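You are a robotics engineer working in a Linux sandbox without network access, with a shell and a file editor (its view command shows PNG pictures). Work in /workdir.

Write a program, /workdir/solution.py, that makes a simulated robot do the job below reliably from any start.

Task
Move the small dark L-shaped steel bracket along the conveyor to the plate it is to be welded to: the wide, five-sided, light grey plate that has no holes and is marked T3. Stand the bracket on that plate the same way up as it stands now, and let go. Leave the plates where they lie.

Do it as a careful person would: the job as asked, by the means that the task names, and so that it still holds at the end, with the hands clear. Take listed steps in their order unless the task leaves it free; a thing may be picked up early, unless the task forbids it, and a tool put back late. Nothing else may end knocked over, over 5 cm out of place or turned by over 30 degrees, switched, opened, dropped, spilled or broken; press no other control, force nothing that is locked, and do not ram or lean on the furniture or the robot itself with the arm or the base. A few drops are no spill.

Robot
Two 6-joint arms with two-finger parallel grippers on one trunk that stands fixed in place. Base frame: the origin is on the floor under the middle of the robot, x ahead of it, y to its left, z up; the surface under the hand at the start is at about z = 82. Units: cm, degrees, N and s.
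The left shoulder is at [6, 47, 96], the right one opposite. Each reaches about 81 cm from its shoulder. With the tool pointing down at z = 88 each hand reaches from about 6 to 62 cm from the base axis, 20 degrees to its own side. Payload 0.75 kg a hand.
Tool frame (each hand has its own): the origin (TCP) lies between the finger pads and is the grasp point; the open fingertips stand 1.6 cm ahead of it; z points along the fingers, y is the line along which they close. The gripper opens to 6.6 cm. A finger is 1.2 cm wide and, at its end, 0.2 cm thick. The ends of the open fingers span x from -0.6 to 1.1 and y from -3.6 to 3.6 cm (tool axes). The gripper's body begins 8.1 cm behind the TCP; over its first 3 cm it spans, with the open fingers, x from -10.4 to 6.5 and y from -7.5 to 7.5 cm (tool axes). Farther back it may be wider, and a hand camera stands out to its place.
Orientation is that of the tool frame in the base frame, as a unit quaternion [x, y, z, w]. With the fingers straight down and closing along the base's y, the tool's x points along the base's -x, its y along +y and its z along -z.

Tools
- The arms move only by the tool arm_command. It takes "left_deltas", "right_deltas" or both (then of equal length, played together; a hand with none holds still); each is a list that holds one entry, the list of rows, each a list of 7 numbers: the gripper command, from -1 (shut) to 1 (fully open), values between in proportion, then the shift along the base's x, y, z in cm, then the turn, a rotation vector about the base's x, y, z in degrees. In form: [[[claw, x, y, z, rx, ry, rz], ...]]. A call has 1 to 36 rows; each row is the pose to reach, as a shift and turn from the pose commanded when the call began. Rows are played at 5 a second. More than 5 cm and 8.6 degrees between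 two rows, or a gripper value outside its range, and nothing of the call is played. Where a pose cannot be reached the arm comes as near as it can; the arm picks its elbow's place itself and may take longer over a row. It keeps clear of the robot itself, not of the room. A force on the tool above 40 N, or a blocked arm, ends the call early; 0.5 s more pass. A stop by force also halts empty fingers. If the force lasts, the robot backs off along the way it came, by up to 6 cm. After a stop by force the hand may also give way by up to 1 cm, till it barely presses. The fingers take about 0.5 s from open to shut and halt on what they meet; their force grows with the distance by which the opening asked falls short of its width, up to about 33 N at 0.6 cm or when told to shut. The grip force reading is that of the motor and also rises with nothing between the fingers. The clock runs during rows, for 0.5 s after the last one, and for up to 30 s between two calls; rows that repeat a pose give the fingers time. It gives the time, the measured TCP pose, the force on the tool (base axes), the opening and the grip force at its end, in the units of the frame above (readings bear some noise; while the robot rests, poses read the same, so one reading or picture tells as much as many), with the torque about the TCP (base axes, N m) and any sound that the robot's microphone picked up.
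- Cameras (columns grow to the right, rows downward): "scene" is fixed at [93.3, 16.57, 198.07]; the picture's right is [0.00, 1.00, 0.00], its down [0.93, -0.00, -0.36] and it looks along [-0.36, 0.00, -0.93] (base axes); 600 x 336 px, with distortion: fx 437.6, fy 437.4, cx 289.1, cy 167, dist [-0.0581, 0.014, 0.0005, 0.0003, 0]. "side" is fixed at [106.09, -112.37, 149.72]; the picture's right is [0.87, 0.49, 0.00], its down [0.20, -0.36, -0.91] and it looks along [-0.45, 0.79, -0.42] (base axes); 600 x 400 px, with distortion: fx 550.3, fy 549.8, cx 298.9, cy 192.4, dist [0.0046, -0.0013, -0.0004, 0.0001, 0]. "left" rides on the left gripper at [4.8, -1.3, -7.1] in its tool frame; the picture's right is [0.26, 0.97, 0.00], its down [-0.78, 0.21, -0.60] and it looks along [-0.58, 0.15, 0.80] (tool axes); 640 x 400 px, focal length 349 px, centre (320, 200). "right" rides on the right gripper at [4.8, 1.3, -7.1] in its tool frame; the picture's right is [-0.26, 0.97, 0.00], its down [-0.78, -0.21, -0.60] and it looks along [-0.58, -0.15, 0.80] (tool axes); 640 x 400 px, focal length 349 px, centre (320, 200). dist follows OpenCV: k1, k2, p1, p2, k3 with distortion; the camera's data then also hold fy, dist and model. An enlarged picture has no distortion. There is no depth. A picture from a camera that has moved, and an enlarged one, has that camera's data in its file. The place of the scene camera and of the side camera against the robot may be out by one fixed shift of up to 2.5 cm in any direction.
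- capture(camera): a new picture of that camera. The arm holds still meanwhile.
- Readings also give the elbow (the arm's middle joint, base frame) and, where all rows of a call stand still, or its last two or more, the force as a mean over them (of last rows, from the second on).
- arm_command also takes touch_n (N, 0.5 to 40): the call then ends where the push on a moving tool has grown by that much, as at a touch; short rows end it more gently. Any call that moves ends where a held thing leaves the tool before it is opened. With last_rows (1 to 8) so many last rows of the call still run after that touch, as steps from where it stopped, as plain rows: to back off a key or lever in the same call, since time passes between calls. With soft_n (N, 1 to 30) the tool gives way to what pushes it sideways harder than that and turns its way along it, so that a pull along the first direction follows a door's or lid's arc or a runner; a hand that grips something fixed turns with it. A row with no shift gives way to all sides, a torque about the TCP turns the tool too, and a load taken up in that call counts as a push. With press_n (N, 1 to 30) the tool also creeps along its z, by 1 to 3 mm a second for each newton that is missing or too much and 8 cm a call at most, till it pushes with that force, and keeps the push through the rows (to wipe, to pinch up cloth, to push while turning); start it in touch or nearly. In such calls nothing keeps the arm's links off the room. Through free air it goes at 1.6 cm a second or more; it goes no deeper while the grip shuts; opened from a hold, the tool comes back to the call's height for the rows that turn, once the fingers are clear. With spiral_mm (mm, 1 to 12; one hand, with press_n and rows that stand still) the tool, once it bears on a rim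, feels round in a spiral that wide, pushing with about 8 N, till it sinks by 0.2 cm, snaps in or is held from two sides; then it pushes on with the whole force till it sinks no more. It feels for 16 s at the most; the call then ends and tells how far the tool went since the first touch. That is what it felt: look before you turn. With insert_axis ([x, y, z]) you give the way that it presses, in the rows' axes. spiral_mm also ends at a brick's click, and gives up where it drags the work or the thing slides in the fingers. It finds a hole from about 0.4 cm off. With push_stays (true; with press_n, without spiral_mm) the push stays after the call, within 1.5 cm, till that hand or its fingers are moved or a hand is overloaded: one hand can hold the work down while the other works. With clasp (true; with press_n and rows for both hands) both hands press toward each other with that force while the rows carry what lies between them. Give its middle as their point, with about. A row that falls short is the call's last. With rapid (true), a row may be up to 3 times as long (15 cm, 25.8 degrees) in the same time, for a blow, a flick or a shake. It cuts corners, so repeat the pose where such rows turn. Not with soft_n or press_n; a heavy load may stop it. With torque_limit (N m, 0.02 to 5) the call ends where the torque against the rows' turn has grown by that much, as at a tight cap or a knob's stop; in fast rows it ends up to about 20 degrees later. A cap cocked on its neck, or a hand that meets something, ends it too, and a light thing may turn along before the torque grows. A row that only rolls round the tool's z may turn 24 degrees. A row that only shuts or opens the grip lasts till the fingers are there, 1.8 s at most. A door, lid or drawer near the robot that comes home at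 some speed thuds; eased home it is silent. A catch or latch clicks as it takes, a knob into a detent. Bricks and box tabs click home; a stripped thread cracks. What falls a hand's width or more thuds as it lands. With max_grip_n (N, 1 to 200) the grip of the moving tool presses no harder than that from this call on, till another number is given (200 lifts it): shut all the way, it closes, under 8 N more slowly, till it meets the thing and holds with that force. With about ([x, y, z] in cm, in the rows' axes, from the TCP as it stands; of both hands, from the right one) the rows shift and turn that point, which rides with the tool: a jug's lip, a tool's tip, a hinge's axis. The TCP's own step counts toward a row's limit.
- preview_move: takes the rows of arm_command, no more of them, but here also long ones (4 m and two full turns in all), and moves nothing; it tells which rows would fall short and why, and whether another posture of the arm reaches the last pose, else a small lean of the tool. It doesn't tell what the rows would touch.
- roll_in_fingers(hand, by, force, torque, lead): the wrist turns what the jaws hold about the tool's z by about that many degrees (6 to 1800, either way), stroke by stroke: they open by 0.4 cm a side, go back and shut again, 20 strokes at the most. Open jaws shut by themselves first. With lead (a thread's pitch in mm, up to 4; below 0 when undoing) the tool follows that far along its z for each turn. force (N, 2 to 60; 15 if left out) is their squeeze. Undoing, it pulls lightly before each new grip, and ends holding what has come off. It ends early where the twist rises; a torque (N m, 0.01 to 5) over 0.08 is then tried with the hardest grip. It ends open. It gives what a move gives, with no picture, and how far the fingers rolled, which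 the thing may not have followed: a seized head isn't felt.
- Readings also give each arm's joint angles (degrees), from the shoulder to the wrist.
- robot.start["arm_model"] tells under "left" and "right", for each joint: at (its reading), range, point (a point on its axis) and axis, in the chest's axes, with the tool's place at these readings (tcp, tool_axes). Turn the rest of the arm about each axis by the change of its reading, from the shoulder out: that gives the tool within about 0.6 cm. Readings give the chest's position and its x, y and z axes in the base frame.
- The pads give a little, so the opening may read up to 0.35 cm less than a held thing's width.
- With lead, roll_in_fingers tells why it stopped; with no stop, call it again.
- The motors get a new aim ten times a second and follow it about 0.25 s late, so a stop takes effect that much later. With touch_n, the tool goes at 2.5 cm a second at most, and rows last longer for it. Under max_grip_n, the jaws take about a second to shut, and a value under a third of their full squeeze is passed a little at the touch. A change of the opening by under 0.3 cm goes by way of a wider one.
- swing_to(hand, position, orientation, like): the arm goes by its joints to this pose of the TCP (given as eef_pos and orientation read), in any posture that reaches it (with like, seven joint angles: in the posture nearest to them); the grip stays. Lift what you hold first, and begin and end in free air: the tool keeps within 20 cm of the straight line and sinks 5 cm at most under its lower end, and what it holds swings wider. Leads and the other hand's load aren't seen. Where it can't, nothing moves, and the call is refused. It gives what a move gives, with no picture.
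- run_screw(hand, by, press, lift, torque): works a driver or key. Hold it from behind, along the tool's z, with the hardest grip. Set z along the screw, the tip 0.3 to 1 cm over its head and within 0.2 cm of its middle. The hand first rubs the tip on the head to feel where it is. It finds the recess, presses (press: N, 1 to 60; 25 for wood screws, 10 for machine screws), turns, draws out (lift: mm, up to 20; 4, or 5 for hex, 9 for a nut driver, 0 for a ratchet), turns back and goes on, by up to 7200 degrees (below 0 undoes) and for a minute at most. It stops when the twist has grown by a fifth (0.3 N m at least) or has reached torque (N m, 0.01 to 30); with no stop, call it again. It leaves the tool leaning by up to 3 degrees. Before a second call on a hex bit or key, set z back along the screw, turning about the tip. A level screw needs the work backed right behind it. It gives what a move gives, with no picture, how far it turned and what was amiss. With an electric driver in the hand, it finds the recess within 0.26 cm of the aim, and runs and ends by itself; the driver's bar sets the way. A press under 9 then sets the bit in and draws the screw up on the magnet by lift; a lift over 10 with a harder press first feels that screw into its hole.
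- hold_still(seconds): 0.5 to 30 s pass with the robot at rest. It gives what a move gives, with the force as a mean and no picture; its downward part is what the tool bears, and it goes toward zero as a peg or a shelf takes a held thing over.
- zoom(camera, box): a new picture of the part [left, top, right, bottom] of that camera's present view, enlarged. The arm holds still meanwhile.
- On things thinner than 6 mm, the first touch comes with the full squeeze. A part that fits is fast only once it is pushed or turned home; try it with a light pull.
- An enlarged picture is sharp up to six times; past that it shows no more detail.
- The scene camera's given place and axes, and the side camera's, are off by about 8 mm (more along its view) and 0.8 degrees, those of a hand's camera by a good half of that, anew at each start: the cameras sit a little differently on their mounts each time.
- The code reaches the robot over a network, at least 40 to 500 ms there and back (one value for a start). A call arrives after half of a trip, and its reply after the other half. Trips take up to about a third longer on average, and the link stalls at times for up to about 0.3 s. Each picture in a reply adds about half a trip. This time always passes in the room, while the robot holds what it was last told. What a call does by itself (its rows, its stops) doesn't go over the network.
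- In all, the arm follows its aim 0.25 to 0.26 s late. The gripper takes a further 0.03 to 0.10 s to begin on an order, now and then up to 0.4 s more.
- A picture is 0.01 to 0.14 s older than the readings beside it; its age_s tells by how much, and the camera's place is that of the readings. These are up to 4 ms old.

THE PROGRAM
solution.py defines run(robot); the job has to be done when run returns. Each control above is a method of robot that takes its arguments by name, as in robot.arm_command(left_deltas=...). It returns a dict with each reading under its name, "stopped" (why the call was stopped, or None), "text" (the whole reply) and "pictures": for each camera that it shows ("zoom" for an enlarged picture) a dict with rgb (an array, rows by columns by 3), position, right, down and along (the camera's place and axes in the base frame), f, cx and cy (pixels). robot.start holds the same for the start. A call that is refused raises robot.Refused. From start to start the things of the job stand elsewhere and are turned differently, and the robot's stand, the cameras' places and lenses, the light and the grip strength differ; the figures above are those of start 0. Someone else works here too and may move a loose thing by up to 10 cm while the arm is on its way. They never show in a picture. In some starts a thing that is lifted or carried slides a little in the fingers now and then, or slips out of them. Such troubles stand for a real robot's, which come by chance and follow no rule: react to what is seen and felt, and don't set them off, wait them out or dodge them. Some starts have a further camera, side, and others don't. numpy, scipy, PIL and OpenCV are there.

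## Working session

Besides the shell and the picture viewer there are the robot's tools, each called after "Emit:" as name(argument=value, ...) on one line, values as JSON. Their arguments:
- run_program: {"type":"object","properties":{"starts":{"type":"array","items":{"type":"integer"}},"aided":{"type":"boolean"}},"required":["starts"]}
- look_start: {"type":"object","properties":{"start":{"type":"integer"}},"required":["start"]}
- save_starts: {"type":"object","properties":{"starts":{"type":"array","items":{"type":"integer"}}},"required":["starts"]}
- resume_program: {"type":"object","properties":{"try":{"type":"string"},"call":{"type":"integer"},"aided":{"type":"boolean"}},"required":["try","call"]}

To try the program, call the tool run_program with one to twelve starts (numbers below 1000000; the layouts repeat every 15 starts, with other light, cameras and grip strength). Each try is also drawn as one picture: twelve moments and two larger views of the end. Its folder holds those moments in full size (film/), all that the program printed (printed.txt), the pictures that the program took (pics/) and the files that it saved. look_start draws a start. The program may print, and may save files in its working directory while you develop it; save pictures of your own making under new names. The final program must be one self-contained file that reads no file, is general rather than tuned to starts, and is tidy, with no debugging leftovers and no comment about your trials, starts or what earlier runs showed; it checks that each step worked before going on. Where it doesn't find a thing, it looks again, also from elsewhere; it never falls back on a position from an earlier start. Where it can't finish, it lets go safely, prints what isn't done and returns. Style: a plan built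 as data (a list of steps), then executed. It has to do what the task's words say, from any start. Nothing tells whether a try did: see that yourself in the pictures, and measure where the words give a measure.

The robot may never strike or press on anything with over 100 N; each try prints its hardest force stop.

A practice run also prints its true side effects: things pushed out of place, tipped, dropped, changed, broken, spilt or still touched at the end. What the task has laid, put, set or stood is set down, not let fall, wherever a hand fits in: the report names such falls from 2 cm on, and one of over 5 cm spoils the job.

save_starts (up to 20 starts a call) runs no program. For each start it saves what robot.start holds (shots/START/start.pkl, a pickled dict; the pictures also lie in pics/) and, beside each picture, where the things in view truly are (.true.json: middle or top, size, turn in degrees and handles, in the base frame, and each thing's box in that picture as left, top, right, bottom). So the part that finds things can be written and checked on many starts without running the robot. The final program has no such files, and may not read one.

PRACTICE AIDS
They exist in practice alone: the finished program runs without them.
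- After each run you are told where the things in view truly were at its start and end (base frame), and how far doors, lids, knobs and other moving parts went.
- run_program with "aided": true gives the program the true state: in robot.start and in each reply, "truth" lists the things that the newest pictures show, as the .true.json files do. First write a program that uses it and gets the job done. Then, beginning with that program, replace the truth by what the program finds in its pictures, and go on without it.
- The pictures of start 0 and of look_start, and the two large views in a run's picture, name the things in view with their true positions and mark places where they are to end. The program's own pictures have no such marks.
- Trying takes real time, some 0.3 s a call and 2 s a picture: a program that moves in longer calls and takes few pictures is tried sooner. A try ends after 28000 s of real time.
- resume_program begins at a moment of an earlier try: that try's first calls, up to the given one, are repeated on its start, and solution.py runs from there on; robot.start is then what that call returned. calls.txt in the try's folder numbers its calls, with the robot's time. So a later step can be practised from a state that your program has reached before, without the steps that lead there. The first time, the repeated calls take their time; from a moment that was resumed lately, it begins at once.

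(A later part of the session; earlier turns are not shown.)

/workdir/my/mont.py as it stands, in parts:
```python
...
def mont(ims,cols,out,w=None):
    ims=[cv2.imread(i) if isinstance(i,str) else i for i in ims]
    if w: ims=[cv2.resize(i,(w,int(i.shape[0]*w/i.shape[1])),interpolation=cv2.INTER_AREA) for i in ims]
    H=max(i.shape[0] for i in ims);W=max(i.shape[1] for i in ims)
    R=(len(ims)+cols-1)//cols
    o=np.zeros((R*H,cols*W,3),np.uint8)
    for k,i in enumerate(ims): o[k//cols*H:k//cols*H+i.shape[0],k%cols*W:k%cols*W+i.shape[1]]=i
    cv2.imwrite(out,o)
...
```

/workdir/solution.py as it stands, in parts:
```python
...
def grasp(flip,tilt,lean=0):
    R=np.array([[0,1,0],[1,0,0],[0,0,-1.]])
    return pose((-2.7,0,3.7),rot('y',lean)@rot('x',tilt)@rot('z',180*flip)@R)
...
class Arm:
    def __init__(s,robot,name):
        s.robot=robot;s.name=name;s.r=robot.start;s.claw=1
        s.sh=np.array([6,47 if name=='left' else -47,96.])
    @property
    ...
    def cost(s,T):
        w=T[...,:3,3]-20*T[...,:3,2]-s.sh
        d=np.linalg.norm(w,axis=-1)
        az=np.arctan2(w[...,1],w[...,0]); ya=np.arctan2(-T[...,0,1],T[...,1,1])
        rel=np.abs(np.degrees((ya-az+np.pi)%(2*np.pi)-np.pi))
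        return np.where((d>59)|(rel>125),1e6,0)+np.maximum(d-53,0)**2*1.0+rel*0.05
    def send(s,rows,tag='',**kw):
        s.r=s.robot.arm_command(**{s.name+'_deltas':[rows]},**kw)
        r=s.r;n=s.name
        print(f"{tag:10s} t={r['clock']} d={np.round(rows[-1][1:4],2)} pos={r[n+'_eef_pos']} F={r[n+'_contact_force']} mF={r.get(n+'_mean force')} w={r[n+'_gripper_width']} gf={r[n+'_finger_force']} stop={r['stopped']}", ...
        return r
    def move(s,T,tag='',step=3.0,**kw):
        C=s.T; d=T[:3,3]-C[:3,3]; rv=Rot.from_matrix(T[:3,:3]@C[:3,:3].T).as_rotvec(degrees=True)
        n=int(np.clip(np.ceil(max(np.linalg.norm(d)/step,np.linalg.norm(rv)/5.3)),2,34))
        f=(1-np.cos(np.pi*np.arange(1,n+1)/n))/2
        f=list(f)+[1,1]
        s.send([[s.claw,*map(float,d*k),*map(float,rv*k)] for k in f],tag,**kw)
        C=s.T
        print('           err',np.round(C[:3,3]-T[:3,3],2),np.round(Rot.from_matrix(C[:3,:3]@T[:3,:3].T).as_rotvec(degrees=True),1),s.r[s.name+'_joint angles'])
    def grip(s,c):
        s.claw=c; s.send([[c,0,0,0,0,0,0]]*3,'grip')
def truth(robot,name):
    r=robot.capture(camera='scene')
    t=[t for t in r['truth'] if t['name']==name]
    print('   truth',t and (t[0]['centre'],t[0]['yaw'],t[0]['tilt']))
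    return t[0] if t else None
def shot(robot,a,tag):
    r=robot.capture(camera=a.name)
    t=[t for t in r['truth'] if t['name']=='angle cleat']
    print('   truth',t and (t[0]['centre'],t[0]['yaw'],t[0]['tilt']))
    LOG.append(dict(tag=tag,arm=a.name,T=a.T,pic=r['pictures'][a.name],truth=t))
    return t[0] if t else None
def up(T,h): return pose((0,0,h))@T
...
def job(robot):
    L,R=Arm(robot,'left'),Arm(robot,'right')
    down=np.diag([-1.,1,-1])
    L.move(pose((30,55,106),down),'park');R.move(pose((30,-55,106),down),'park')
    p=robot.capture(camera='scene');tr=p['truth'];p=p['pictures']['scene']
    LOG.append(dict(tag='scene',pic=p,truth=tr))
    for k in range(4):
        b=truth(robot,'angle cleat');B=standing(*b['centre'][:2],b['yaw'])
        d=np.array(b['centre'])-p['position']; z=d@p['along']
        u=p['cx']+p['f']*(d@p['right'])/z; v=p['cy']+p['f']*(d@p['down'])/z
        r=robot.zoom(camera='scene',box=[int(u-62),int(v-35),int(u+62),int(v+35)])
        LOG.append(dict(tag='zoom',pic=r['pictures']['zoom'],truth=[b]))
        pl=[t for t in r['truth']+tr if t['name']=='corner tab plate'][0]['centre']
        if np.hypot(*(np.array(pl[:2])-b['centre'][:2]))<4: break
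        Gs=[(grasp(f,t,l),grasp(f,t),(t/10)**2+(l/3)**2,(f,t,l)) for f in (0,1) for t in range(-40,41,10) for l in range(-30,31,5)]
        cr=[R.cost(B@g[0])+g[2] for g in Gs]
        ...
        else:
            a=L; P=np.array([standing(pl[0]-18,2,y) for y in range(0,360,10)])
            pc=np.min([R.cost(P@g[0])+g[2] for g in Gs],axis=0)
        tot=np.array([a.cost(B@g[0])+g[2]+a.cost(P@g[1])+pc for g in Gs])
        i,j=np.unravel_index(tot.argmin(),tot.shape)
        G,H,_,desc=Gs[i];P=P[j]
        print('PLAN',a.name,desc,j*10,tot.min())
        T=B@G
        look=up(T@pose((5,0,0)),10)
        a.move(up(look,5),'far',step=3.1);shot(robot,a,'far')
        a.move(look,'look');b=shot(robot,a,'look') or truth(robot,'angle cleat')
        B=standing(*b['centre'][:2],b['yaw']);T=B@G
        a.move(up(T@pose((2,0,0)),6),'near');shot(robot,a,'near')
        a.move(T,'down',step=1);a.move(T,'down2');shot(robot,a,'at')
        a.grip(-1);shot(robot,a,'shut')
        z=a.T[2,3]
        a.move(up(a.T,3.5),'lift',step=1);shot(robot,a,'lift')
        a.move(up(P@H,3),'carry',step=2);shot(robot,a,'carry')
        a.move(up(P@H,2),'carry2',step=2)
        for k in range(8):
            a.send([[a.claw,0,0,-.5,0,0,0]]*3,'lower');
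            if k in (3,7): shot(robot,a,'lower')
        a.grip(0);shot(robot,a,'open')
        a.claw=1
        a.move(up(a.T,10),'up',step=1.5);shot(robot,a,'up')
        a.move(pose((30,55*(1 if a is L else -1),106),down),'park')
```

Emit:
run_program(starts=[0,7], aided=true)

```text
start 0: the program ran to its end; ended at 104 s after 71 calls; force stops 0; side effects: none; picture: runs/003_start0/film.png
truly, at the start (base frame, cm): angle cleat middle [56.0, 7.6, 85.0], turned 38.0 degrees; corner tab plate middle [59.7, -25.5, 82.3], turned -49.0 degrees; wire brush middle [74.5, 50.5, 84.0], turned 180.0 degrees
truly, at the end (base frame, cm): angle cleat middle [60.1, -25.5, 85.6], turned -74.0 degrees; corner tab plate middle [59.7, -25.5, 82.3], turned -49.0 degrees; narrow bright flat bar middle [57.4, -71.4, 82.3], turned 126.0 degrees
 stop=None {}
           err [-0.3  -0.3  -2.37] [-2.   1.8 -0.5] [53.5, 43.0, 0.0, 62.7, 9.9, 58.9, -29.4]
   truth ([41.4, 1.4, 86.0], -14.0, 4)
carry      t=79.0 d=[ 20.   -25.22   2.55] pos=[58.66, -22.47, 90.95] F=[-20.6, -9.0, -5.6] mF=[-21.24, -10.42, -6.0] w=0.56 gf=33.6 stop=None {}
           err [-0.12  0.49  1.65] [-0.9 -2.1  0.4] [26.2, 34.4, 0.0, 70.7, -4.5, 53.6, 7.5]
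   truth ([59.4, -25.3, 89.9], -73.0, 2)
carry2     t=81.1 d=[ 0.12 -0.49 -2.65] pos=[58.79, -22.77, 88.49] F=[-12.2, -5.2, -3.0] mF=[-1.94, -0.02, 0.5] w=0.56 gf=33.3 stop=None {}
           err [0.01 0.19 0.19] [-0.1 -0.5 -0.5] [25.5, 36.6, 0.0, 71.5, -3.0, 51.7, 7.3]
lower      t=82.5 d=[ 0.   0.  -0.5] pos=[58.85, -22.81, 88.36] F=[3.4, 3.0, 2.2] mF=[3.61, 2.5, 2.13] w=0.56 gf=33.3 stop=None {}
lower      t=83.9 d=[ 0.   0.  -0.5] pos=[58.9, -22.83, 87.79] F=[-0.6, 0.7, 1.7] mF=[1.28, 0.83, 1.7] w=0.56 gf=33.7 stop=None {}
lower      t=85.3 d=[ 0.   0.  -0.5] pos=[58.96, -22.79, 87.36] F=[-0.3, 0.6, 1.4] mF=[0.72, 1.11, 1.68] w=0.56 gf=33.3 stop=None {}
lower      t=86.8 d=[ 0.   0.  -0.5] pos=[59.1, -22.87, 86.89] F=[1.7, 1.5, 2.8] mF=[3.5, 2.48, 2.24] w=0.56 gf=33.2 stop=None {}
   truth ([59.8, -25.7, 85.8], -74.0, 3)
lower      t=88.7 d=[ 0.   0.  -0.5] pos=[59.18, -22.82, 86.79] F=[4.1, 3.6, 4.6] mF=[4.79, 2.86, 4.87] w=0.56 gf=33.1 stop=None {}
lower      t=90.2 d=[ 0.   0.  -0.5] pos=[59.21, -22.77, 86.62] F=[4.3, 2.9, 7.7] mF=[5.63, 3.73, 7.89] w=0.56 gf=33.5 stop=None {}
lower      t=91.6 d=[ 0.   0.  -0.5] pos=[59.27, -22.74, 86.49] F=[4.2, 3.6, 10.3] mF=[3.68, 2.45, 9.6] w=0.59 gf=32.9 stop=None {}
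lower      t=93.1 d=[ 0.   0.  -0.5] pos=[59.38, -22.65, 86.47] F=[1.0, 0.9, 14.6] mF=[1.65, 1.34, 13.48] w=0.59 gf=33.8 stop=None {}
   truth ([60.1, -25.5, 85.6], -74.0, 0)
grip       t=95.3 d=[0 0 0] pos=[59.18, -22.78, 85.51] F=[2.6, 2.8, 5.0] mF=[3.27, 2.38, 6.78] w=3.29 gf=0.1 stop=None {}
   truth ([60.1, -25.5, 85.6], -74.0, 0)
up         t=98.4 d=[ 0.  0. 10.] pos=[58.97, -22.86, 92.57] F=[-2.8, -1.2, -7.7] mF=[-1.86, -0.6, -8.57] w=6.57 gf=0.2 stop=None {}
           err [-0.21 -0.08 -2.94] [-1.   2.7 -0.1] [25.2, 35.9, 0.0, 64.2, -2.2, 61.7, 6.2]
   truth ([60.1, -25.5, 85.6], -74.0, 0)
park       t=103.3 d=[-28.97 -32.14  13.43] pos=[30.5, -54.96, 108.51] F=[3.4, 0.6, -5.0] mF=[3.88, -0.36, -4.21] w=6.57 gf=0.0 stop=None {}
           err [0.5  0.04 2.51] [ 0.6 -1.9 -0.2] [-18.9, -20.1, 0.0, 105.8, 1.2, 92.8, -18.7]
   truth ([60.1, -25.5, 85.6], -74.0, 0)

start 7: the program ran to its end; ended at 135 s after 104 calls; force stops 0; side effects: none; picture: runs/003_start7/film.png
truly, at the start (base frame, cm): angle cleat middle [39.5, 20.9, 85.0], turned -159.0 degrees; corner tab plate middle [59.7, -30.5, 82.3], turned -49.0 degrees
truly, at the end (base frame, cm): angle cleat middle [60.8, -30.7, 85.6], turned -72.0 degrees; corner tab plate middle [59.7, -30.5, 82.3], turned -49.0 degrees; narrow bright flat bar middle [57.4, -76.4, 82.3], turned 126.0 degrees
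e {}
           err [-0.43 -0.41 -2.65] [-2.   2.2 -0.5] [54.2, 42.8, 0.0, 63.7, 6.1, 57.3, -17.6]
   truth ([42.0, 0.9, 85.7], -22.0, 4)
carry      t=115.1 d=[ 19.67 -30.02   2.91] pos=[58.45, -27.41, 90.68] F=[-14.4, -4.5, -9.2] mF=[-14.03, -4.73, -8.21] w=0.57 gf=33.4 stop=None {}
           err [-0.33  0.55  1.38] [-0.6 -1.2 -0. ] [20.9, 30.6, 0.0, 77.8, -1.7, 50.8, 1.5]
   truth ([59.9, -30.2, 90.0], -72.0, 2)
carry2     t=116.8 d=[ 0.33 -0.55 -2.38] pos=[59.16, -27.84, 89.44] F=[-0.6, 0.8, 1.8] mF=[-1.43, 0.63, 1.18] w=0.57 gf=33.3 stop=None {}
           err [0.38 0.12 1.14] [ 0.2 -1.5  0. ] [19.9, 32.1, 0.0, 77.8, -0.2, 48.7, -0.1]
lower      t=118.0 d=[ 0.   0.  -0.5] pos=[59.2, -27.85, 88.96] F=[-1.7, -0.7, 0.6] mF=[-0.87, 0.33, 1.51] w=0.57 gf=32.9 stop=None {}
lower      t=119.2 d=[ 0.   0.  -0.5] pos=[59.22, -27.84, 88.64] F=[2.8, 2.1, 3.0] mF=[3.39, 1.62, 2.36] w=0.57 gf=33.1 stop=None {}
lower      t=120.4 d=[ 0.   0.  -0.5] pos=[59.21, -27.86, 88.11] F=[4.2, 1.6, 3.3] mF=[3.45, 1.84, 2.24] w=0.57 gf=33.0 stop=None {}
lower      t=121.7 d=[ 0.   0.  -0.5] pos=[59.22, -27.86, 87.63] F=[2.8, 2.0, 2.5] mF=[3.68, 1.69, 2.44] w=0.57 gf=32.9 stop=None {}
   truth ([60.6, -30.7, 86.9], -72.0, 3)
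lower      t=123.1 d=[ 0.   0.  -0.5] pos=[59.25, -27.86, 87.12] F=[3.2, 2.6, 3.1] mF=[3.41, 1.92, 2.53] w=0.57 gf=33.2 stop=None {}
lower      t=124.3 d=[ 0.   0.  -0.5] pos=[59.32, -27.97, 86.63] F=[-0.1, 1.7, 2.1] mF=[1.62, 1.7, 2.06] w=0.57 gf=33.7 stop=None {}
lower      t=125.6 d=[ 0.   0.  -0.5] pos=[59.35, -27.92, 86.41] F=[7.5, 3.3, 4.9] mF=[7.52, 4.1, 4.83] w=0.57 gf=33.3 stop=None {}
lower      t=126.8 d=[ 0.   0.  -0.5] pos=[59.4, -27.87, 86.25] F=[6.7, 3.2, 8.3] mF=[6.32, 3.22, 7.06] w=0.57 gf=32.8 stop=None {}
   truth ([60.8, -30.7, 85.6], -72.0, 1)
grip       t=128.4 d=[0 0 0] pos=[59.38, -27.9, 86.2] F=[4.5, 2.0, 6.0] mF=[4.86, 1.7, 5.64] w=3.26 gf=0.1 stop=None {}
   truth ([60.8, -30.7, 85.6], -72.0, 0)
up         t=131.0 d=[ 0.  0. 10.] pos=[59.21, -27.99, 93.45] F=[-2.6, -0.4, -8.1] mF=[-2.13, 0.06, -8.91] w=6.56 gf=0.1 stop=None {}
           err [-0.17 -0.09 -2.75] [-0.9  2.4  0.1] [19.7, 30.8, 0.0, 71.7, -0.1, 57.9, -0.4]
   truth ([60.8, -30.7, 85.6], -72.0, 0)
park       t=135.1 d=[-29.21 -27.01  12.55] pos=[30.69, -54.92, 108.42] F=[9.8, -2.7, 1.1] mF=[9.58, -1.79, 1.67] w=6.56 gf=0.0 stop=None {}
           err [0.69 0.08 2.42] [ 0.3 -1.9 -0.2] [-18.6, -19.8, 0.0, 105.7, 1.0, 92.4, -18.2]
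   truth ([60.8, -30.7, 85.6], -72.0, 0)
```

```bash
cd /workdir; sed 's/ stop=None {}//; s/ F=\[[^]]*\]//; s/  */ /g' runs/003_start7/printed.txt | head -75 | cut -c1-150
```

```text
park t=4.0 d=[-3.72 44.16 2.93] pos=[29.99, 54.88, 106.52] mF=[-4.41, -2.5, -7.32] w=6.63 gf=0.1
 err [-0.01 -0.12 0.52] [-1.1 0.1 0. ] [-19.0, -19.8, 0.0, 109.4, 1.0, 90.9, -19.0]
park t=8.1 d=[ 3.87 -42.38 -2.81] pos=[29.44, -54.9, 106.17] mF=[-9.71, 4.37, -6.08] w=6.62 gf=0.0
 err [-0.56 0.1 0.17] [1. 0.5 0. ] [-19.2, -20.6, 0.0, 110.7, 0.7, 90.7, -19.2]
 truth ([39.5, 20.9, 85.0], -159.0, 0)
PLAN left (1, -10, 0) 340 15.672009172045364
far t=12.5 d=[ 10.27 -28.42 -4.95] pos=[40.22, 26.75, 101.38] mF=[-12.09, 8.43, -5.52] w=6.63 gf=0.1
 err [-0.04 0.29 -0.19] [-0.7 0.1 0.4] [33.2, 13.0, 0.0, 82.3, -5.2, 92.5, -35.3]
 truth ([39.5, 20.9, 85.0], -159.0, 0)
look t=14.1 d=[ 0.04 -0.29 -4.81] pos=[40.37, 26.5, 96.97] mF=[1.03, -0.34, 5.62] w=6.63 gf=0.1
 err [0.11 0.04 0.4 ] [-0.5 -0.2 -0.1] [33.6, 14.9, 0.0, 88.2, -5.6, 84.7, -34.7]
 truth ([39.5, 20.9, 85.0], -159.0, 0)
near t=15.7 d=[ 0.94 -2.79 -4.92] pos=[41.3, 23.57, 91.8] mF=[-11.01, 8.58, -0.63] w=6.63 gf=0.1
 err [-0.01 -0.14 -0.25] [ 0.7 0.5 -0.4] [36.2, 23.0, 0.0, 86.3, -5.8, 80.1, -31.8]
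 truth ([46.6, 17.6, 85.0], -162.0, 0)
down t=18.4 d=[ 0.72 -1.7 -6.1 ] pos=[41.76, 21.96, 85.91] mF=[-6.65, 5.92, 2.87] w=6.63 gf=0.0
 err [-0.26 0.09 0.21] [ 0.3 -0.2 0. ] [37.5, 29.3, 0.0, 87.9, -5.8, 71.6, -29.3]
down2 t=19.8 d=[ 0.26 -0.09 -0.21] pos=[41.79, 21.9, 85.63] mF=[-10.66, 7.34, 2.36] w=6.63 gf=0.0
 err [-0.23 0.03 -0.07] [ 0.2 -0.1 0. ] [37.5, 29.7, 0.0, 87.8, -5.6, 71.2, -29.4]
 truth ([46.6, 17.6, 85.0], -162.0, 0)
grip t=21.6 d=[0 0 0] pos=[41.85, 21.86, 85.58] mF=[-9.48, 6.4, 2.87] w=0.03 gf=22.5
 truth ([46.6, 17.6, 85.0], -162.0, 0)
lift t=23.6 d=[0. 0. 3.5] pos=[41.67, 22.06, 87.3] mF=[-0.05, -0.66, -8.17] w=0.03 gf=22.7
 err [-0.18 0.2 -1.78] [1.1 1.4 0. ] [37.3, 29.0, 0.0, 85.6, -5.3, 75.8, -30.1]
 truth ([46.6, 17.6, 85.0], -162.0, 0)
carry t=30.2 d=[ -2.51 -19.14 1.4 ] pos=[39.55, 2.99, 90.09] mF=[-13.83, 17.39, -0.83] w=0.03 gf=22.5
 err [0.39 0.07 1.39] [ 3.7 1.5 -0.2] [50.0, 43.8, 0.0, 53.1, 7.6, 81.9, 118.9]
 truth ([46.6, 17.6, 85.0], -162.0, 0)
carry2 t=31.9 d=[-0.39 -0.07 -2.39] pos=[38.95, 3.14, 85.66] mF=[15.65, -19.18, -3.23] w=0.03 gf=22.7
 err [-0.21 0.22 -2.04] [1.6 1.1 0.2] [50.0, 43.2, 0.0, 63.0, 9.0, 70.8, 117.4]
lower t=33.1 d=[ 0. 0. -0.5] pos=[39.01, 3.07, 85.48] mF=[13.88, -16.7, -1.83] w=0.03 gf=22.8
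lower t=34.4 d=[ 0. 0. -0.5] pos=[38.98, 3.08, 85.19] mF=[12.29, -14.56, -0.53] w=0.03 gf=22.7
lower t=35.6 d=[ 0. 0. -0.5] pos=[39.12, 2.93, 85.2] mF=[8.13, -9.35, 1.01] w=0.03 gf=22.4
lower t=36.8 d=[ 0. 0. -0.5] pos=[39.14, 2.88, 85.06] mF=[8.04, -9.31, 1.65] w=0.03 gf=23.3
 truth ([46.6, 17.6, 85.0], -162.0, 0)
lower t=38.2 d=[ 0. 0. -0.5] pos=[39.16, 2.83, 84.97] mF=[6.06, -7.25, 2.61] w=0.03 gf=23.2
lower t=39.5 d=[ 0. 0. -0.5] pos=[39.23, 2.75, 84.85] mF=[4.04, -4.59, 3.96] w=0.03 gf=22.9
lower t=40.7 d=[ 0. 0. -0.5] pos=[39.28, 2.69, 84.65] mF=[2.33, -2.59, 5.38] w=0.03 gf=23.0
lower t=41.9 d=[ 0. 0. -0.5] pos=[39.2, 2.77, 84.18] mF=[1.71, -1.85, 5.59] w=0.03 gf=23.0
 truth ([46.6, 17.6, 85.0], -162.0, 0)
grip t=43.5 d=[0 0 0] pos=[39.48, 2.75, 84.23] mF=[4.2, -3.71, 6.22] w=3.24 gf=0.0
 truth ([46.6, 17.6, 85.0], -162.0, 0)
up t=46.2 d=[ 0. 0. 10.] pos=[39.25, 2.72, 91.64] mF=[-0.06, 0.8, -7.72] w=6.61 gf=0.0
 err [-0.23 -0.03 -2.59] [2.2 2.1 0. ] [50.0, 41.4, 0.0, 54.8, 8.6, 80.6, 119.3]
 truth ([46.6, 17.6, 85.0], -162.0, 0)
park t=51.2 d=[-9.25 52.28 14.36] pos=[30.18, 54.65, 108.26] mF=[-1.18, -1.3, -7.44] w=6.61 gf=0.1
 err [ 0.18 -0.35 2.26] [-3.1 2.9 -0.5] [-19.1, -17.4, 0.0, 104.0, 2.0, 97.2, -19.5]
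 truth ([46.6, 17.6, 85.0], -162.0, 0)
PLAN left (1, -10, 5) 340 20.378341797680918
far t=55.4 d=[ 17.39 -31.56 -6.7 ] pos=[47.22, 23.42, 101.61] mF=[-16.07, 11.56, -6.83] w=6.61 gf=0.2
 err [-0.35 0.33 0.05] [-1. -0.1 0.2] [33.6, 26.8, 0.0, 61.0, -9.3, 96.3, -38.4]
 truth ([46.6, 17.6, 85.0], -162.0, 0)
look t=57.0 d=[ 0.35 -0.33 -5.05] pos=[47.71, 23.13, 96.82] mF=[1.62, -0.08, 5.41] w=6.61 gf=0.1
 err [0.14 0.04 0.26] [-0.2 0.2 -0.3] [33.9, 29.0, 0.0, 66.7, -9.9, 89.2, -37.4]
 truth ([46.6, 17.6, 85.0], -162.0, 0)
near t=58.7 d=[ 0.82 -2.83 -4.77] pos=[48.37, 20.68, 91.71] mF=[-14.66, 10.9, -1.06] w=6.61 gf=0.1
 err [-0.16 0.38 -0.34] [ 0.6 0.2 -0.2] [36.0, 35.6, 0.0, 65.4, -10.3, 85.0, -34.4]
 truth ([46.6, 17.6, 85.0], -162.0, 0)
down t=61.3 d=[ 0.8 -2.25 -6.01] pos=[49.2, 18.31, 85.62] mF=[-15.06, 12.17, 1.58] w=6.61 gf=0.1
 err [ 0.03 -0.12 -0.08] [ 0.4 -0.1 -0.1] [37.5, 43.3, 0.0, 63.2, -10.3, 79.3, -31.8]
down2 t=62.7 d=[-0.03 0.12 0.08] pos=[49.14, 18.18, 85.55] mF=[2.26, -2.56, 2.9] w=6.61 gf=0.0
 err [-0.03 -0.25 -0.15] [-0.3 0.2 -0.1] [37.3, 43.4, 0.0, 63.1, -9.6, 79.2, -32.1]
 truth ([46.6, 17.6, 85.0], -162.0, 0)
grip t=64.6 d=[0 0 0] pos=[49.11, 18.12, 85.6] mF=[-2.97, 1.06, 3.87] w=0.68 gf=33.1
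 truth ([46.9, 17.6, 85.1], -162.0, 2)
lift t=66.6 d=[0. 0. 3.5] pos=[48.82, 18.38, 87.08] mF=[-4.76, 3.2, -10.58] w=0.54 gf=33.3
 err [-0.29 0.26 -2.02] [1.4 1.5 0.8] [37.4, 43.1, 0.0, 60.8, -9.4, 83.8, -32.5]
 truth ([46.6, 17.9, 86.3], -162.0, 8)
carry t=73.2 d=[ -9.66 -15.46 1.62] pos=[39.37, 3.05, 87.87] mF=[0.08, 0.16, -11.52] w=0.54 gf=32.9
 err [ 0.21 0.13 -0.83] [6.5 3.5 0. ] [50.2, 47.6, 0.0, 50.4, 7.3, 84.2, 119.6]
 truth ([42.0, 2.0, 86.5], -19.0, 15)
carry2 t=74.8 d=[-0.21 -0.13 -0.17] pos=[39.0, 2.82, 87.56] mF=[17.25, -21.26, -6.69] w=0.54 gf=32.9
 err [-0.16 -0.1 -0.14] [ 0.2 -0.1 0.1] [50.2, 41.3, 0.0, 62.9, 9.0, 71.0, 117.6]
lower t=76.1 d=[ 0. 0. -0.5] pos=[38.97, 2.84, 87.22] mF=[17.31, -21.37, -6.55] w=0.54 gf=33.1
lower t=77.3 d=[ 0. 0. -0.5] pos=[39.06, 2.84, 87.1] mF=[14.9, -19.15, -5.61] w=0.54 gf=33.0
```

View /workdir/runs/003_start0/film.png

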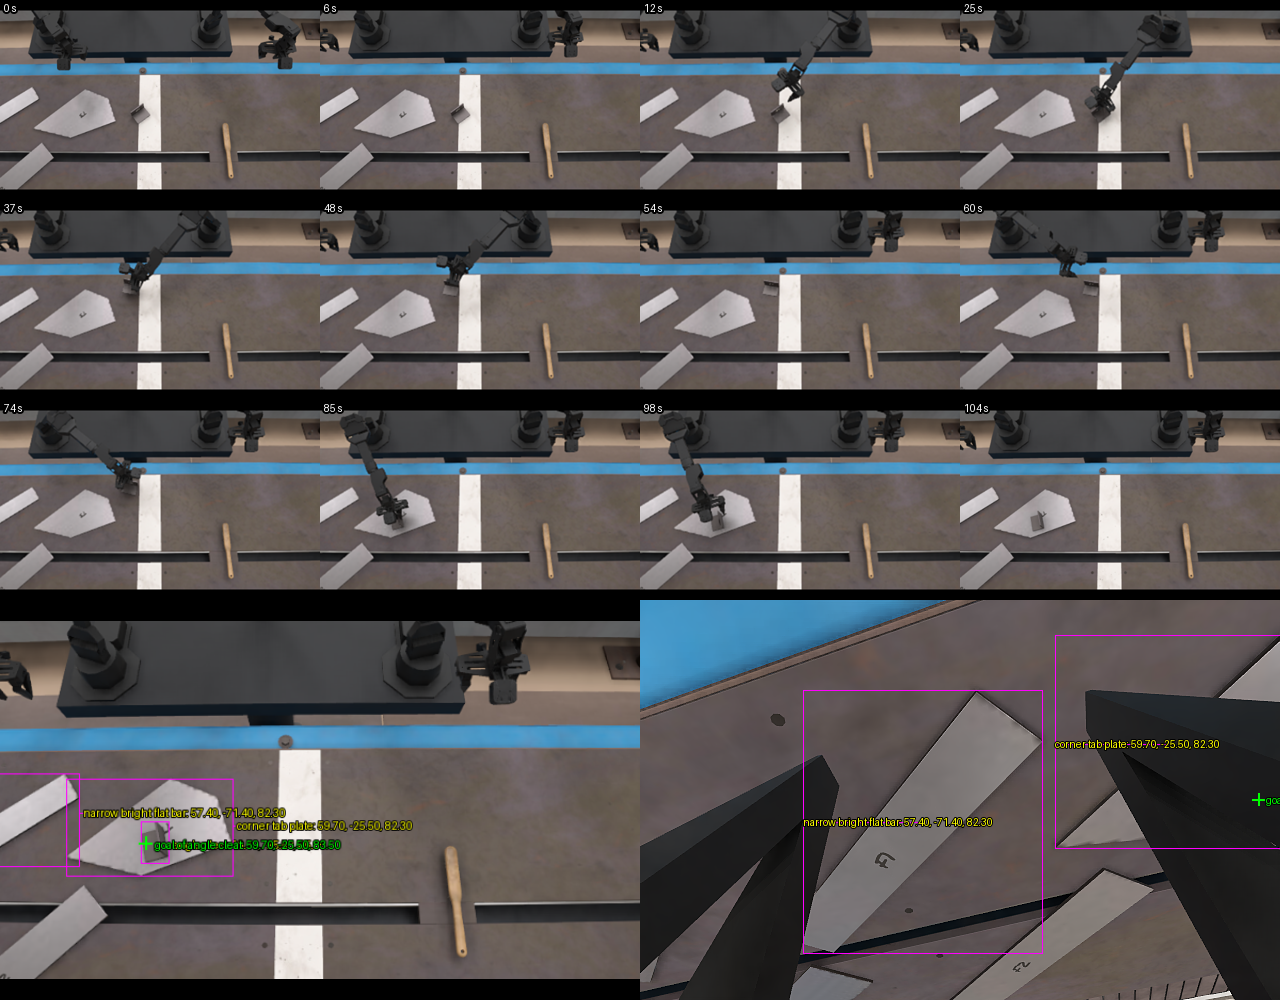

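```bash
cd /workdir; cat > my/v1.py <<'E'
import pickle,sys,numpy as np,cv2
sys.path.insert(0,'my');from mont import mont
from scipy.spatial.transform import Rotation as Rot
prof=[(-3,0),(3,0),(3,.6),(-2.4,.6),(-2.4,6),(-3,6)]
def draw(im,p,B,col):
    def pr(q):
        d=B[:3,:3]@q+B[:3,3]-p['position'];z=d@p['along']
        return (int(16*(p['cx']+p['f']*(d@p['right'])/z)),int(16*(p['cy']+p['f']*(d@p['down'])/z)))
    for i in range(6):
        a,b=prof[i],prof[(i+1)%6]
        for y in(-4,4): cv2.line(im,pr(np.array([a[0],y,a[1]])),pr(np.array([b[0],y,b[1]])),col,1,cv2.LINE_AA,4)
        cv2.line(im,pr(np.array([a[0],-4,a[1]])),pr(np.array([a[0],4,a[1]])),col,1,cv2.LINE_AA,4)
if __name__=='__main__':
  L=pickle.load(open(sys.argv[1]+'/log.pkl','rb'));ims=[]
  for e in L:
    if e['tag'] in('far','look','near','at','lift','up'):
        im=e['pic']['rgb'][:,:,::-1].copy()
        if e['truth']:
            t=e['truth'][0];B=np.eye(4);B[:3,:3]=Rot.from_euler('z',t['yaw'],degrees=True).as_matrix();B[:3,3]=np.array(t['centre'])-[0,0,3]
            draw(im,e['pic'],B,(0,255,0))
        cv2.putText(im,e['tag']+' '+e['arm'],(5,390),0,1,(0,255,255),2);ims.append(im)
  mont(ims[:12],3,'my/a.png',560)
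E
python3 my/v1.py runs/003_start0
```

```text
(no output)
```

View /workdir/my/a.png

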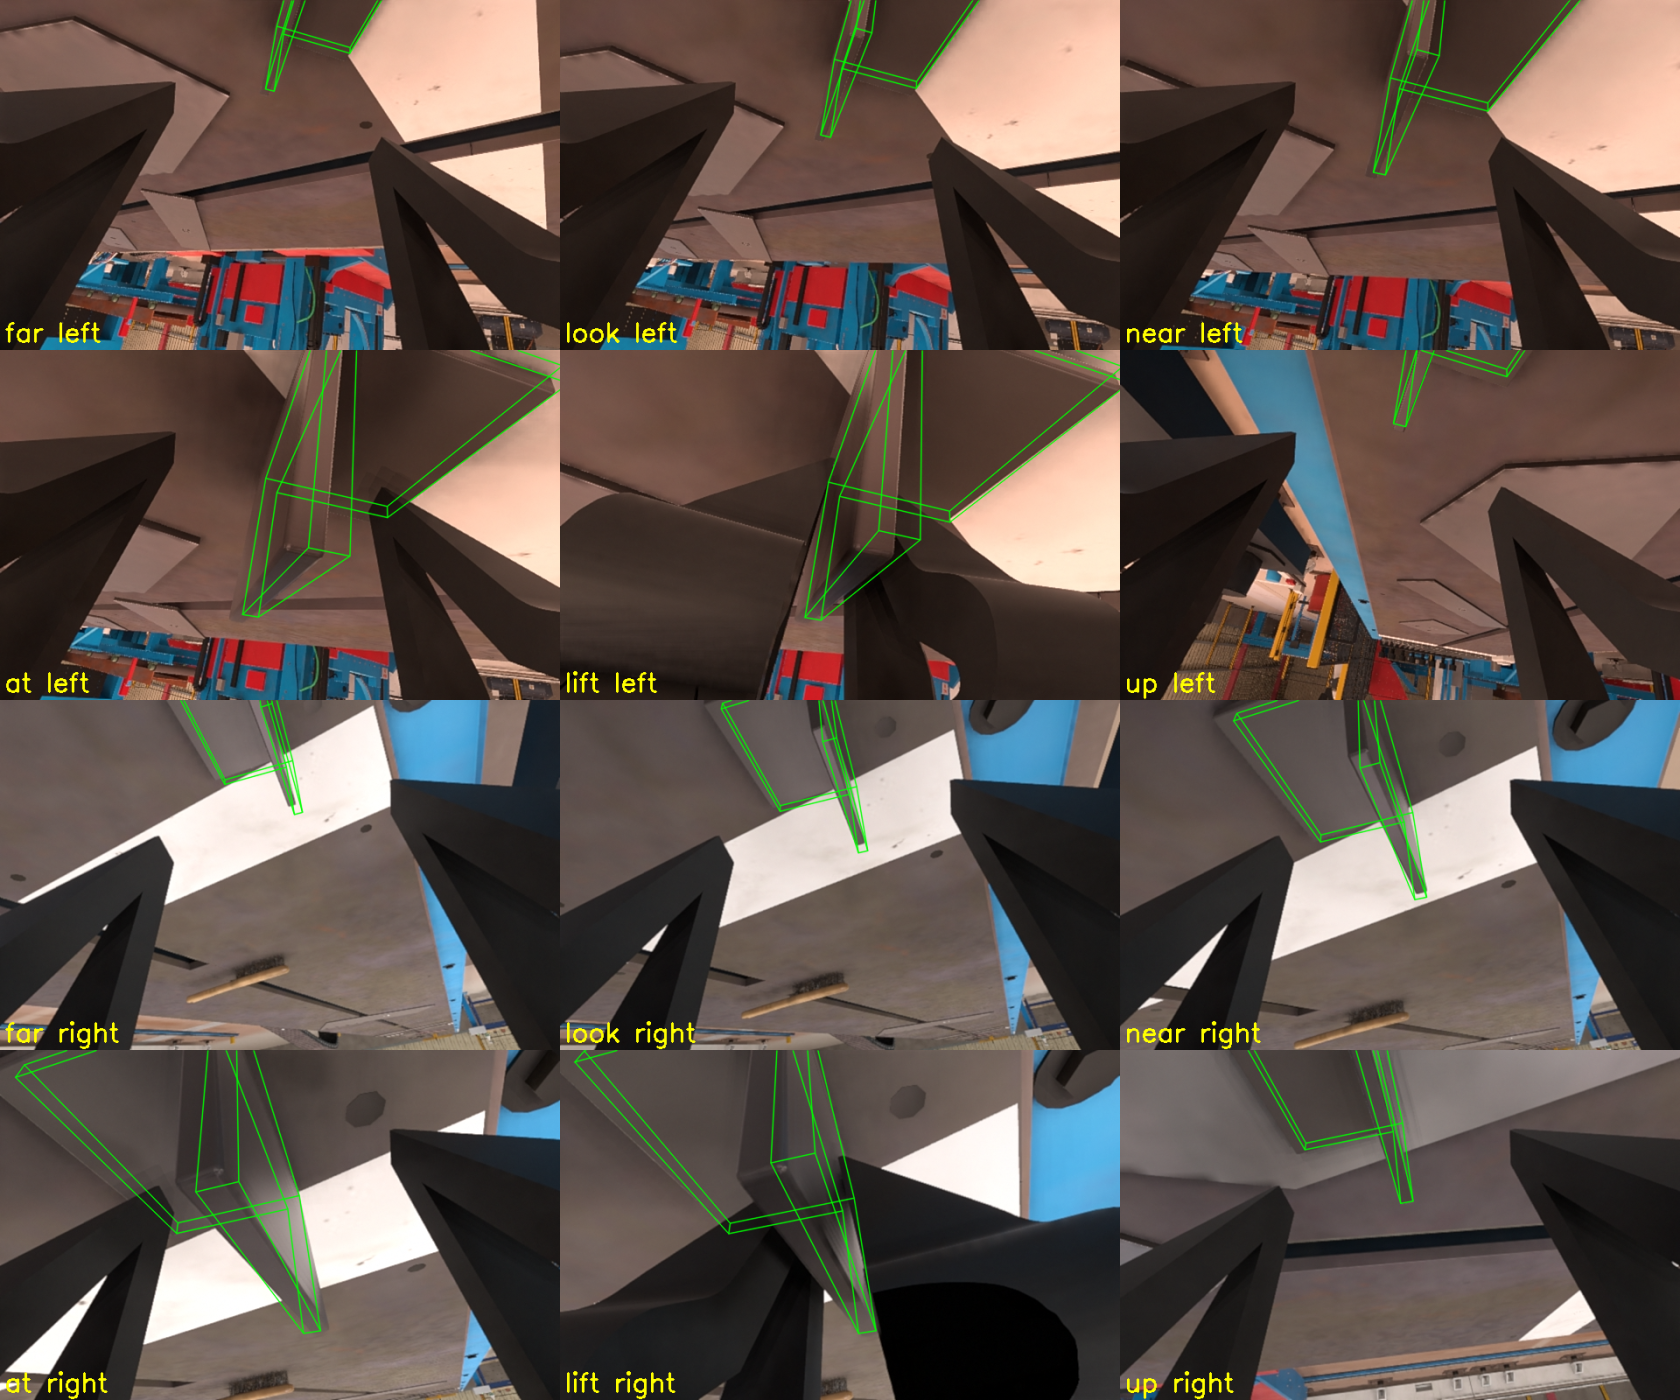

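```bash
cd /workdir; cat > my/per.py <<'E'
import numpy as np, cv2
from scipy.spatial.transform import Rotation
from scipy.optimize import minimize
BELT_Z=82.0
def pose(p=(0,0,0),R=None):
    T=np.eye(4);T[:3,3]=p
    if R is not None:T[:3,:3]=R
    return T
def turn(ax,d): return Rotation.from_euler(ax,d,degrees=True).as_matrix()
def standing(x,y,yaw,z=BELT_Z): return pose((x,y,z),turn('z',yaw))
def yaw_of(T): return np.degrees(np.arctan2(T[1,0],T[0,0]))
def apply(T,p): return np.asarray(p)@T[:3,:3].T+T[:3,3]
class View:
    def __init__(s,p):
        s.rgb=np.asarray(p['rgb']);s.h,s.w=s.rgb.shape[:2]
        s.eye=np.array(p['position'],float)
        s.axes=np.array([p['right'],p['down'],p['along']],float)
        s.f=np.array([p['f'],p.get('fy',p['f'])]);s.c=np.array([p['cx'],p['cy']])
        s.dist=p.get('dist');s._f={};s.free=np.ones((s.h,s.w),np.float32)
    def project(s,P):
        q=(np.asarray(P)-s.eye)@s.axes.T
        xy=q[...,:2]/np.maximum(q[...,2:],.3)
        if s.dist is not None:
            r2=np.minimum((xy**2).sum(-1,keepdims=True),2.0)
            xy=xy*(1+s.dist[0]*r2+s.dist[1]*r2**2)
        return xy*s.f+s.c
    def scale(s,p): return s.f[0]/max((np.asarray(p)-s.eye)@s.axes[2],1)
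    def field(s,blur=0):
        if 0 not in s._f:
            im=cv2.GaussianBlur(np.log(s.rgb.astype(np.float32)+15),(0,0),0.7)
            gx=cv2.Scharr(im,-1,1,0);gy=cv2.Scharr(im,-1,0,1)
            t=np.dstack([(gx*gx-gy*gy).sum(2),(2*gx*gy).sum(2),(gx*gx+gy*gy).sum(2)])
            t=cv2.GaussianBlur(t,(0,0),0.7)
            f=t/(t[...,2:]+K0*np.median(t[...,2])+1e-6)
            f[...,2]=1
            s._f[0]=f*s.free[...,None]
        if blur not in s._f: s._f[blur]=cv2.GaussianBlur(s._f[0],(0,0),blur)
        return s._f[blur]
K0=3
W,LEN,H,TH=6.,8.,6.,.6
PROFILE=[(-3,0),(3,0),(3,TH),(-3+TH,TH),(-3+TH,6),(-3,6)]
BOXES=np.array([[[-3,-4,0],[3,4,TH]],[[-3,-4,0],[-3+TH,4,6]]])
def edge_samples(step):
    P,D=[],[]
    for (a,b) in zip(PROFILE,PROFILE[1:]+PROFILE[:1]):
        for p,q in (((a[0],-4,a[1]),(b[0],-4,b[1])),((a[0],4,a[1]),(b[0],4,b[1])),((a[0],-4,a[1]),(a[0],4,a[1]))):
            p,q=np.array(p,float),np.array(q,float);l=np.linalg.norm(q-p);n=max(1,round(l/step))
            for k in (np.arange(n)+.5)/n: P.append(p+k*(q-p));D.append((q-p)/n)
    return np.array(P),np.array(D)
EP,ED=edge_samples(.7)
def visible(eye):
    d=eye-EP; d[np.abs(d)<1e-9]=1e-9
    ok=np.ones(len(EP),bool)
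    for lo,hi in BOXES:
        a=(lo+.02-EP)/d;b=(hi-.02-EP)/d
        ok&=np.maximum(np.minimum(a,b).max(1),0)>=np.maximum(a,b).min(1)
    return ok
def score(v,B,shifts=np.zeros((1,3)),blur=0,least=0.9):
    ok=visible((v.eye-B[:3,3])@B[:3,:3])
    P=apply(B,EP[ok]);uv=v.project(P)
    t=(v.project(P+.1*ED[ok]@B[:3,:3].T)-uv)
    w=np.hypot(*t.T)*np.linalg.norm(P-v.eye,axis=1);w/=w.sum()
    a=2*np.arctan2(t[:,1],t[:,0])
    uv=v.project(P+shifts[:,None]).astype(np.float32)
    f=cv2.remap(v.field(blur),uv-0.5,None,cv2.INTER_LINEAR)
    return -(f[...,0]@(w*np.cos(a))+f[...,1]@(w*np.sin(a)))/np.maximum(f[...,2]@w,least)
def sweep(v,centres,block,step,yaws,z=BELT_Z,least=.9):
    g=np.arange(-block/2,block/2,step)+step/2
    sh=np.array([(x,y,0) for x in g for y in g]);out=[]
    for c in centres:
        blur=round(v.scale((*c,z))*step*.4)
        for yaw in yaws:
            s=score(v,standing(*c,yaw,z),sh,blur,least);i=s.argmax()
            out.append((s[i],c[0]+sh[i,0],c[1]+sh[i,1],yaw))
    return sorted(out,reverse=True)
def refine(v,B,sig,blurs=(2,0),least=.9):
    sig=np.array(sig,float);idx=np.flatnonzero(sig);unit=np.array([1,1,1,10,10,10.])[idx]
    mid=apply(B,(0,0,2))
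    def mk(x):
        d=np.zeros(6);d[idx]=x*unit
        return pose(mid+d[:3],Rotation.from_rotvec(d[3:],degrees=True).as_matrix())@pose(-mid)@B
    x=np.zeros(len(idx))
    for b in blurs:
        f=lambda x:-score(v,mk(x),blur=b,least=least)[0]+0.01*((x*unit/sig[idx])**2).sum()
        r=minimize(f,x,method='Nelder-Mead',options=dict(initial_simplex=np.vstack([x,x+.25*np.eye(len(x))]),xatol=.02,fatol=1e-3));x=r.x
    return score(v,mk(x),least=least)[0],mk(x)
E
cat > my/t1.py <<'E'
import sys,pickle,json,time;sys.path.insert(0,'my')
from per import *
for i in map(int,sys.argv[1:]):
    s=pickle.load(open(f'shots/{i}/start.pkl','rb'));v=View(s['pictures']['scene'])
    t=json.load(open(f'shots/{i}/pics/000_scene.true.json'))['things'][0]
    t0=time.time()
    o=sweep(v,[(x,y) for x in range(35,76,10) for y in range(-45,56,10)],10,.5,range(0,360,12))
    top=[]
    for c in o:
        if all(np.hypot(c[1]-d[1],c[2]-d[2])>6 for d in top): top.append(c)
        if len(top)==12:break
    rank=[k for k,c in enumerate(top) if np.hypot(c[1]-t['centre'][0],c[2]-t['centre'][1])<6]
    print(i,'%.1fs'%(time.time()-t0),rank,t['centre'][:2],t['yaw'],np.round(top[rank[0]],2) if rank else None,np.round([c[0] for c in top[:4]],2))
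E
python3 my/t1.py $(seq 0 19)
```

```text
0 5.0s [0] [56.0, 7.6] 38.0 [ 0.69 57.25  9.75 36.  ] [0.69 0.57 0.56 0.55]
1 5.3s [2] [39.3, 20.7] 70.0 [ 0.55 40.25 18.75 72.  ] [0.61 0.59 0.55 0.55]
2 5.3s [0] [55.2, 4.4] 8.0 [ 0.64 54.25  6.25 12.  ] [0.64 0.6  0.59 0.48]
3 5.2s [1] [42.3, 19.4] 23.0 [ 0.55 42.25 18.25 24.  ] [0.58 0.55 0.52 0.51]
4 5.8s [1] [36.8, 21.1] -56.0 [  0.58  36.75  21.75 300.  ] [0.58 0.58 0.55 0.55]
5 5.8s [0] [37.5, 15.5] -80.0 [  0.62  38.25  13.75 276.  ] [0.62 0.54 0.5  0.45]
6 5.7s [0] [58.7, 28.4] 59.0 [ 0.76 58.25 29.75 60.  ] [0.76 0.56 0.54 0.53]
7 5.6s [0] [39.5, 20.9] -159.0 [  0.62  39.75  21.75 204.  ] [0.62 0.56 0.54 0.54]
8 5.9s [0] [45.2, 33.6] 37.0 [ 0.62 45.25 31.25 36.  ] [0.62 0.56 0.52 0.48]
9 5.1s [0] [36.9, 14.3] -49.0 [  0.65  38.75  12.25 312.  ] [0.65 0.59 0.59 0.56]
10 4.9s [0] [54.6, 11.7] -17.0 [  0.7   55.25  11.25 348.  ] [0.7  0.55 0.54 0.52]
11 4.7s [0] [51.6, 22.0] -35.0 [  0.68  53.25  22.75 324.  ] [0.68 0.54 0.51 0.5 ]
12 4.8s [0] [48.0, 33.0] -41.0 [  0.67  48.25  31.25 324.  ] [0.67 0.53 0.5  0.47]
13 4.5s [6] [35.4, 26.9] -113.0 [  0.53  37.25  26.25 252.  ] [0.6  0.59 0.59 0.57]
14 4.5s [0] [39.5, 16.8] -46.0 [  0.69  40.75  16.25 312.  ] [0.69 0.56 0.56 0.5 ]
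15 4.4s [0] [56.0, 7.6] 38.0 [ 0.69 53.75  8.25 36.  ] [0.69 0.6  0.6  0.58]
16 4.4s [3] [39.3, 20.7] 70.0 [ 0.52 41.25 20.75 72.  ] [0.62 0.62 0.54 0.52]
17 4.6s [0] [55.2, 4.4] 8.0 [ 0.64 54.75  5.75 12.  ] [0.64 0.59 0.57 0.48]
18 4.5s [0] [42.3, 19.4] 23.0 [ 0.56 43.75 17.25 24.  ] [0.56 0.56 0.54 0.51]
19 4.6s [1] [36.8, 21.1] -56.0 [  0.58  37.25  19.25 300.  ] [0.59 0.58 0.57 0.56]
```

```bash
cd /workdir; python3 - <<'E'
s=open('solution.py').read()
s=s.replace("s.sh=np.array([6,47 if name=='left' else -47,96.])","s.sh=np.array([6,47 if name=='left' else -47,96.]);s.C=s.T\n        p=robot.start['pictures'][name];s.cam=np.linalg.inv(s.T)@pose(p['position'],np.array([p['right'],p['down'],p['along']]).T)")
a=s.index("    def send(");b=s.index("    def grip(")
s=s[:a]+'''    def send(s,rows,tag='',**kw):
        s.r=s.robot.arm_command(**{s.name+'_deltas':[rows]},**kw)
        r=s.r;n=s.name
        s.C=pose(s.C[:3,3]+rows[-1][1:4],Rot.from_rotvec(rows[-1][4:],degrees=True).as_matrix()@s.C[:3,:3])
        T=s.T
        print(f"{tag:7s} t={r['clock']} pos={r[n+'_eef_pos']} off={np.round(T[:3,3]-s.C[:3,3],1)} {np.round(Rot.from_matrix(T[:3,:3]@s.C[:3,:3].T).as_rotvec(degrees=True),1)} F={r.get(n+'_mean force')} w={r[n+'_gripper_width']} j={r[n+'_joint angles'][1]},{r[n+'_joint angles'][3]}")
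        if r['stopped']:
            print('STOPPED',r['stopped'],'|',[l for l in r['text'].split('\\n') if not l.startswith(('left_','right_','chest'))]);s.C=s.T
        return r
    def move(s,T,tag='',step=3.0,**kw):
        C=s.C; d=T[:3,3]-C[:3,3]; rv=Rot.from_matrix(T[:3,:3]@C[:3,:3].T).as_rotvec(degrees=True)
        n=int(np.clip(np.ceil(max(np.linalg.norm(d)/step,np.linalg.norm(rv)/5.3)),2,34))
        f=(1-np.cos(np.pi*np.arange(1,n+1)/n))/2
        f=list(f)+[1,1]
        s.send([[s.claw,*map(float,d*k),*map(float,rv*k)] for k in f],tag,**kw)
    def trim(s,T,tag='',**kw):
        M=s.T
        s.move(pose(s.C[:3,3]+T[:3,3]-M[:3,3],T[:3,:3]@M[:3,:3].T@s.C[:3,:3]),tag,**kw)
'''+s[b:]
a=s.index("        look=up(");b=s.index("        a.grip(0)")
s=s[:a]+'''        best=None
        for t in range(-40,41,10):
            for l in range(-30,31,10):
                Rl=(B@grasp(desc[0],t,l))[:3,:3]
                off=(a.cam@[0,-.22*21,21,1])[:3]
                Tl=pose(B[:3,3]+[0,0,2]-Rl@off,Rl)
                c=a.cost(Tl)+(t/10)**2+(l/10)**2
                if best is None or c<best[0]: best=(c,Tl)
        look=best[1]
        a.move(up(look,4),'far',step=3.1)
        a.move(look,'look');b=shot(robot,a,'look') or truth(robot,'angle cleat')
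        B=standing(*b['centre'][:2],b['yaw']);T=B@G
        a.trim(up(T@pose((2,0,0)),6),'near');b2=shot(robot,a,'near')
        if not b2 or np.hypot(*(np.array(b2['centre'])-b['centre'])[:2])>.5:
            print('MOVED');a.move(up(look,4),'far');continue
        a.trim(T,'down',step=1,touch_n=10);shot(robot,a,'at')
        f0=a.r[a.name+'_contact_force'][2]
        a.grip(-1)
        a.move(up(T,4.5),'lift',step=1);shot(robot,a,'lift')
        A=a.C;E=up(P@H,4.5)
        rv=Rot.from_matrix(E[:3,:3]@A[:3,:3].T).as_rotvec()
        for k in (1/3,2/3,1):
            a.move(pose(A[:3,3]+k*(E[:3,3]-A[:3,3]),Rot.from_rotvec(k*rv).as_matrix()@A[:3,:3]),'carry',step=2)
            if a.r[a.name+'_gripper_width']<.2:break
        shot(robot,a,'carry')
        if a.r[a.name+'_gripper_width']>.2:
          a.move(up(P@H,1.5),'lower',step=1)
          for k in range(10):
            a.move(up(a.C,-.6),'lower')
            if a.r[a.name+'_contact_force'][2]>max(f0,3)+5: break
          shot(robot,a,'lower')
          a.move(up(a.C,.6),'ease')
        else: print('LOST')
'''+s[b:]
s=s.replace("a.grip(0);shot(robot,a,'open')","a.grip(0)").replace("a.move(up(a.T,10),'up',step=1.5);shot(robot,a,'up')","a.move(up(a.T,10),'up',step=1.5)")
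s=s.replace("for k in range(4):\n        b=truth","for k in range(6):\n        b=truth")
open('solution.py','w').write(s)
E
```

```text
(no output)
```

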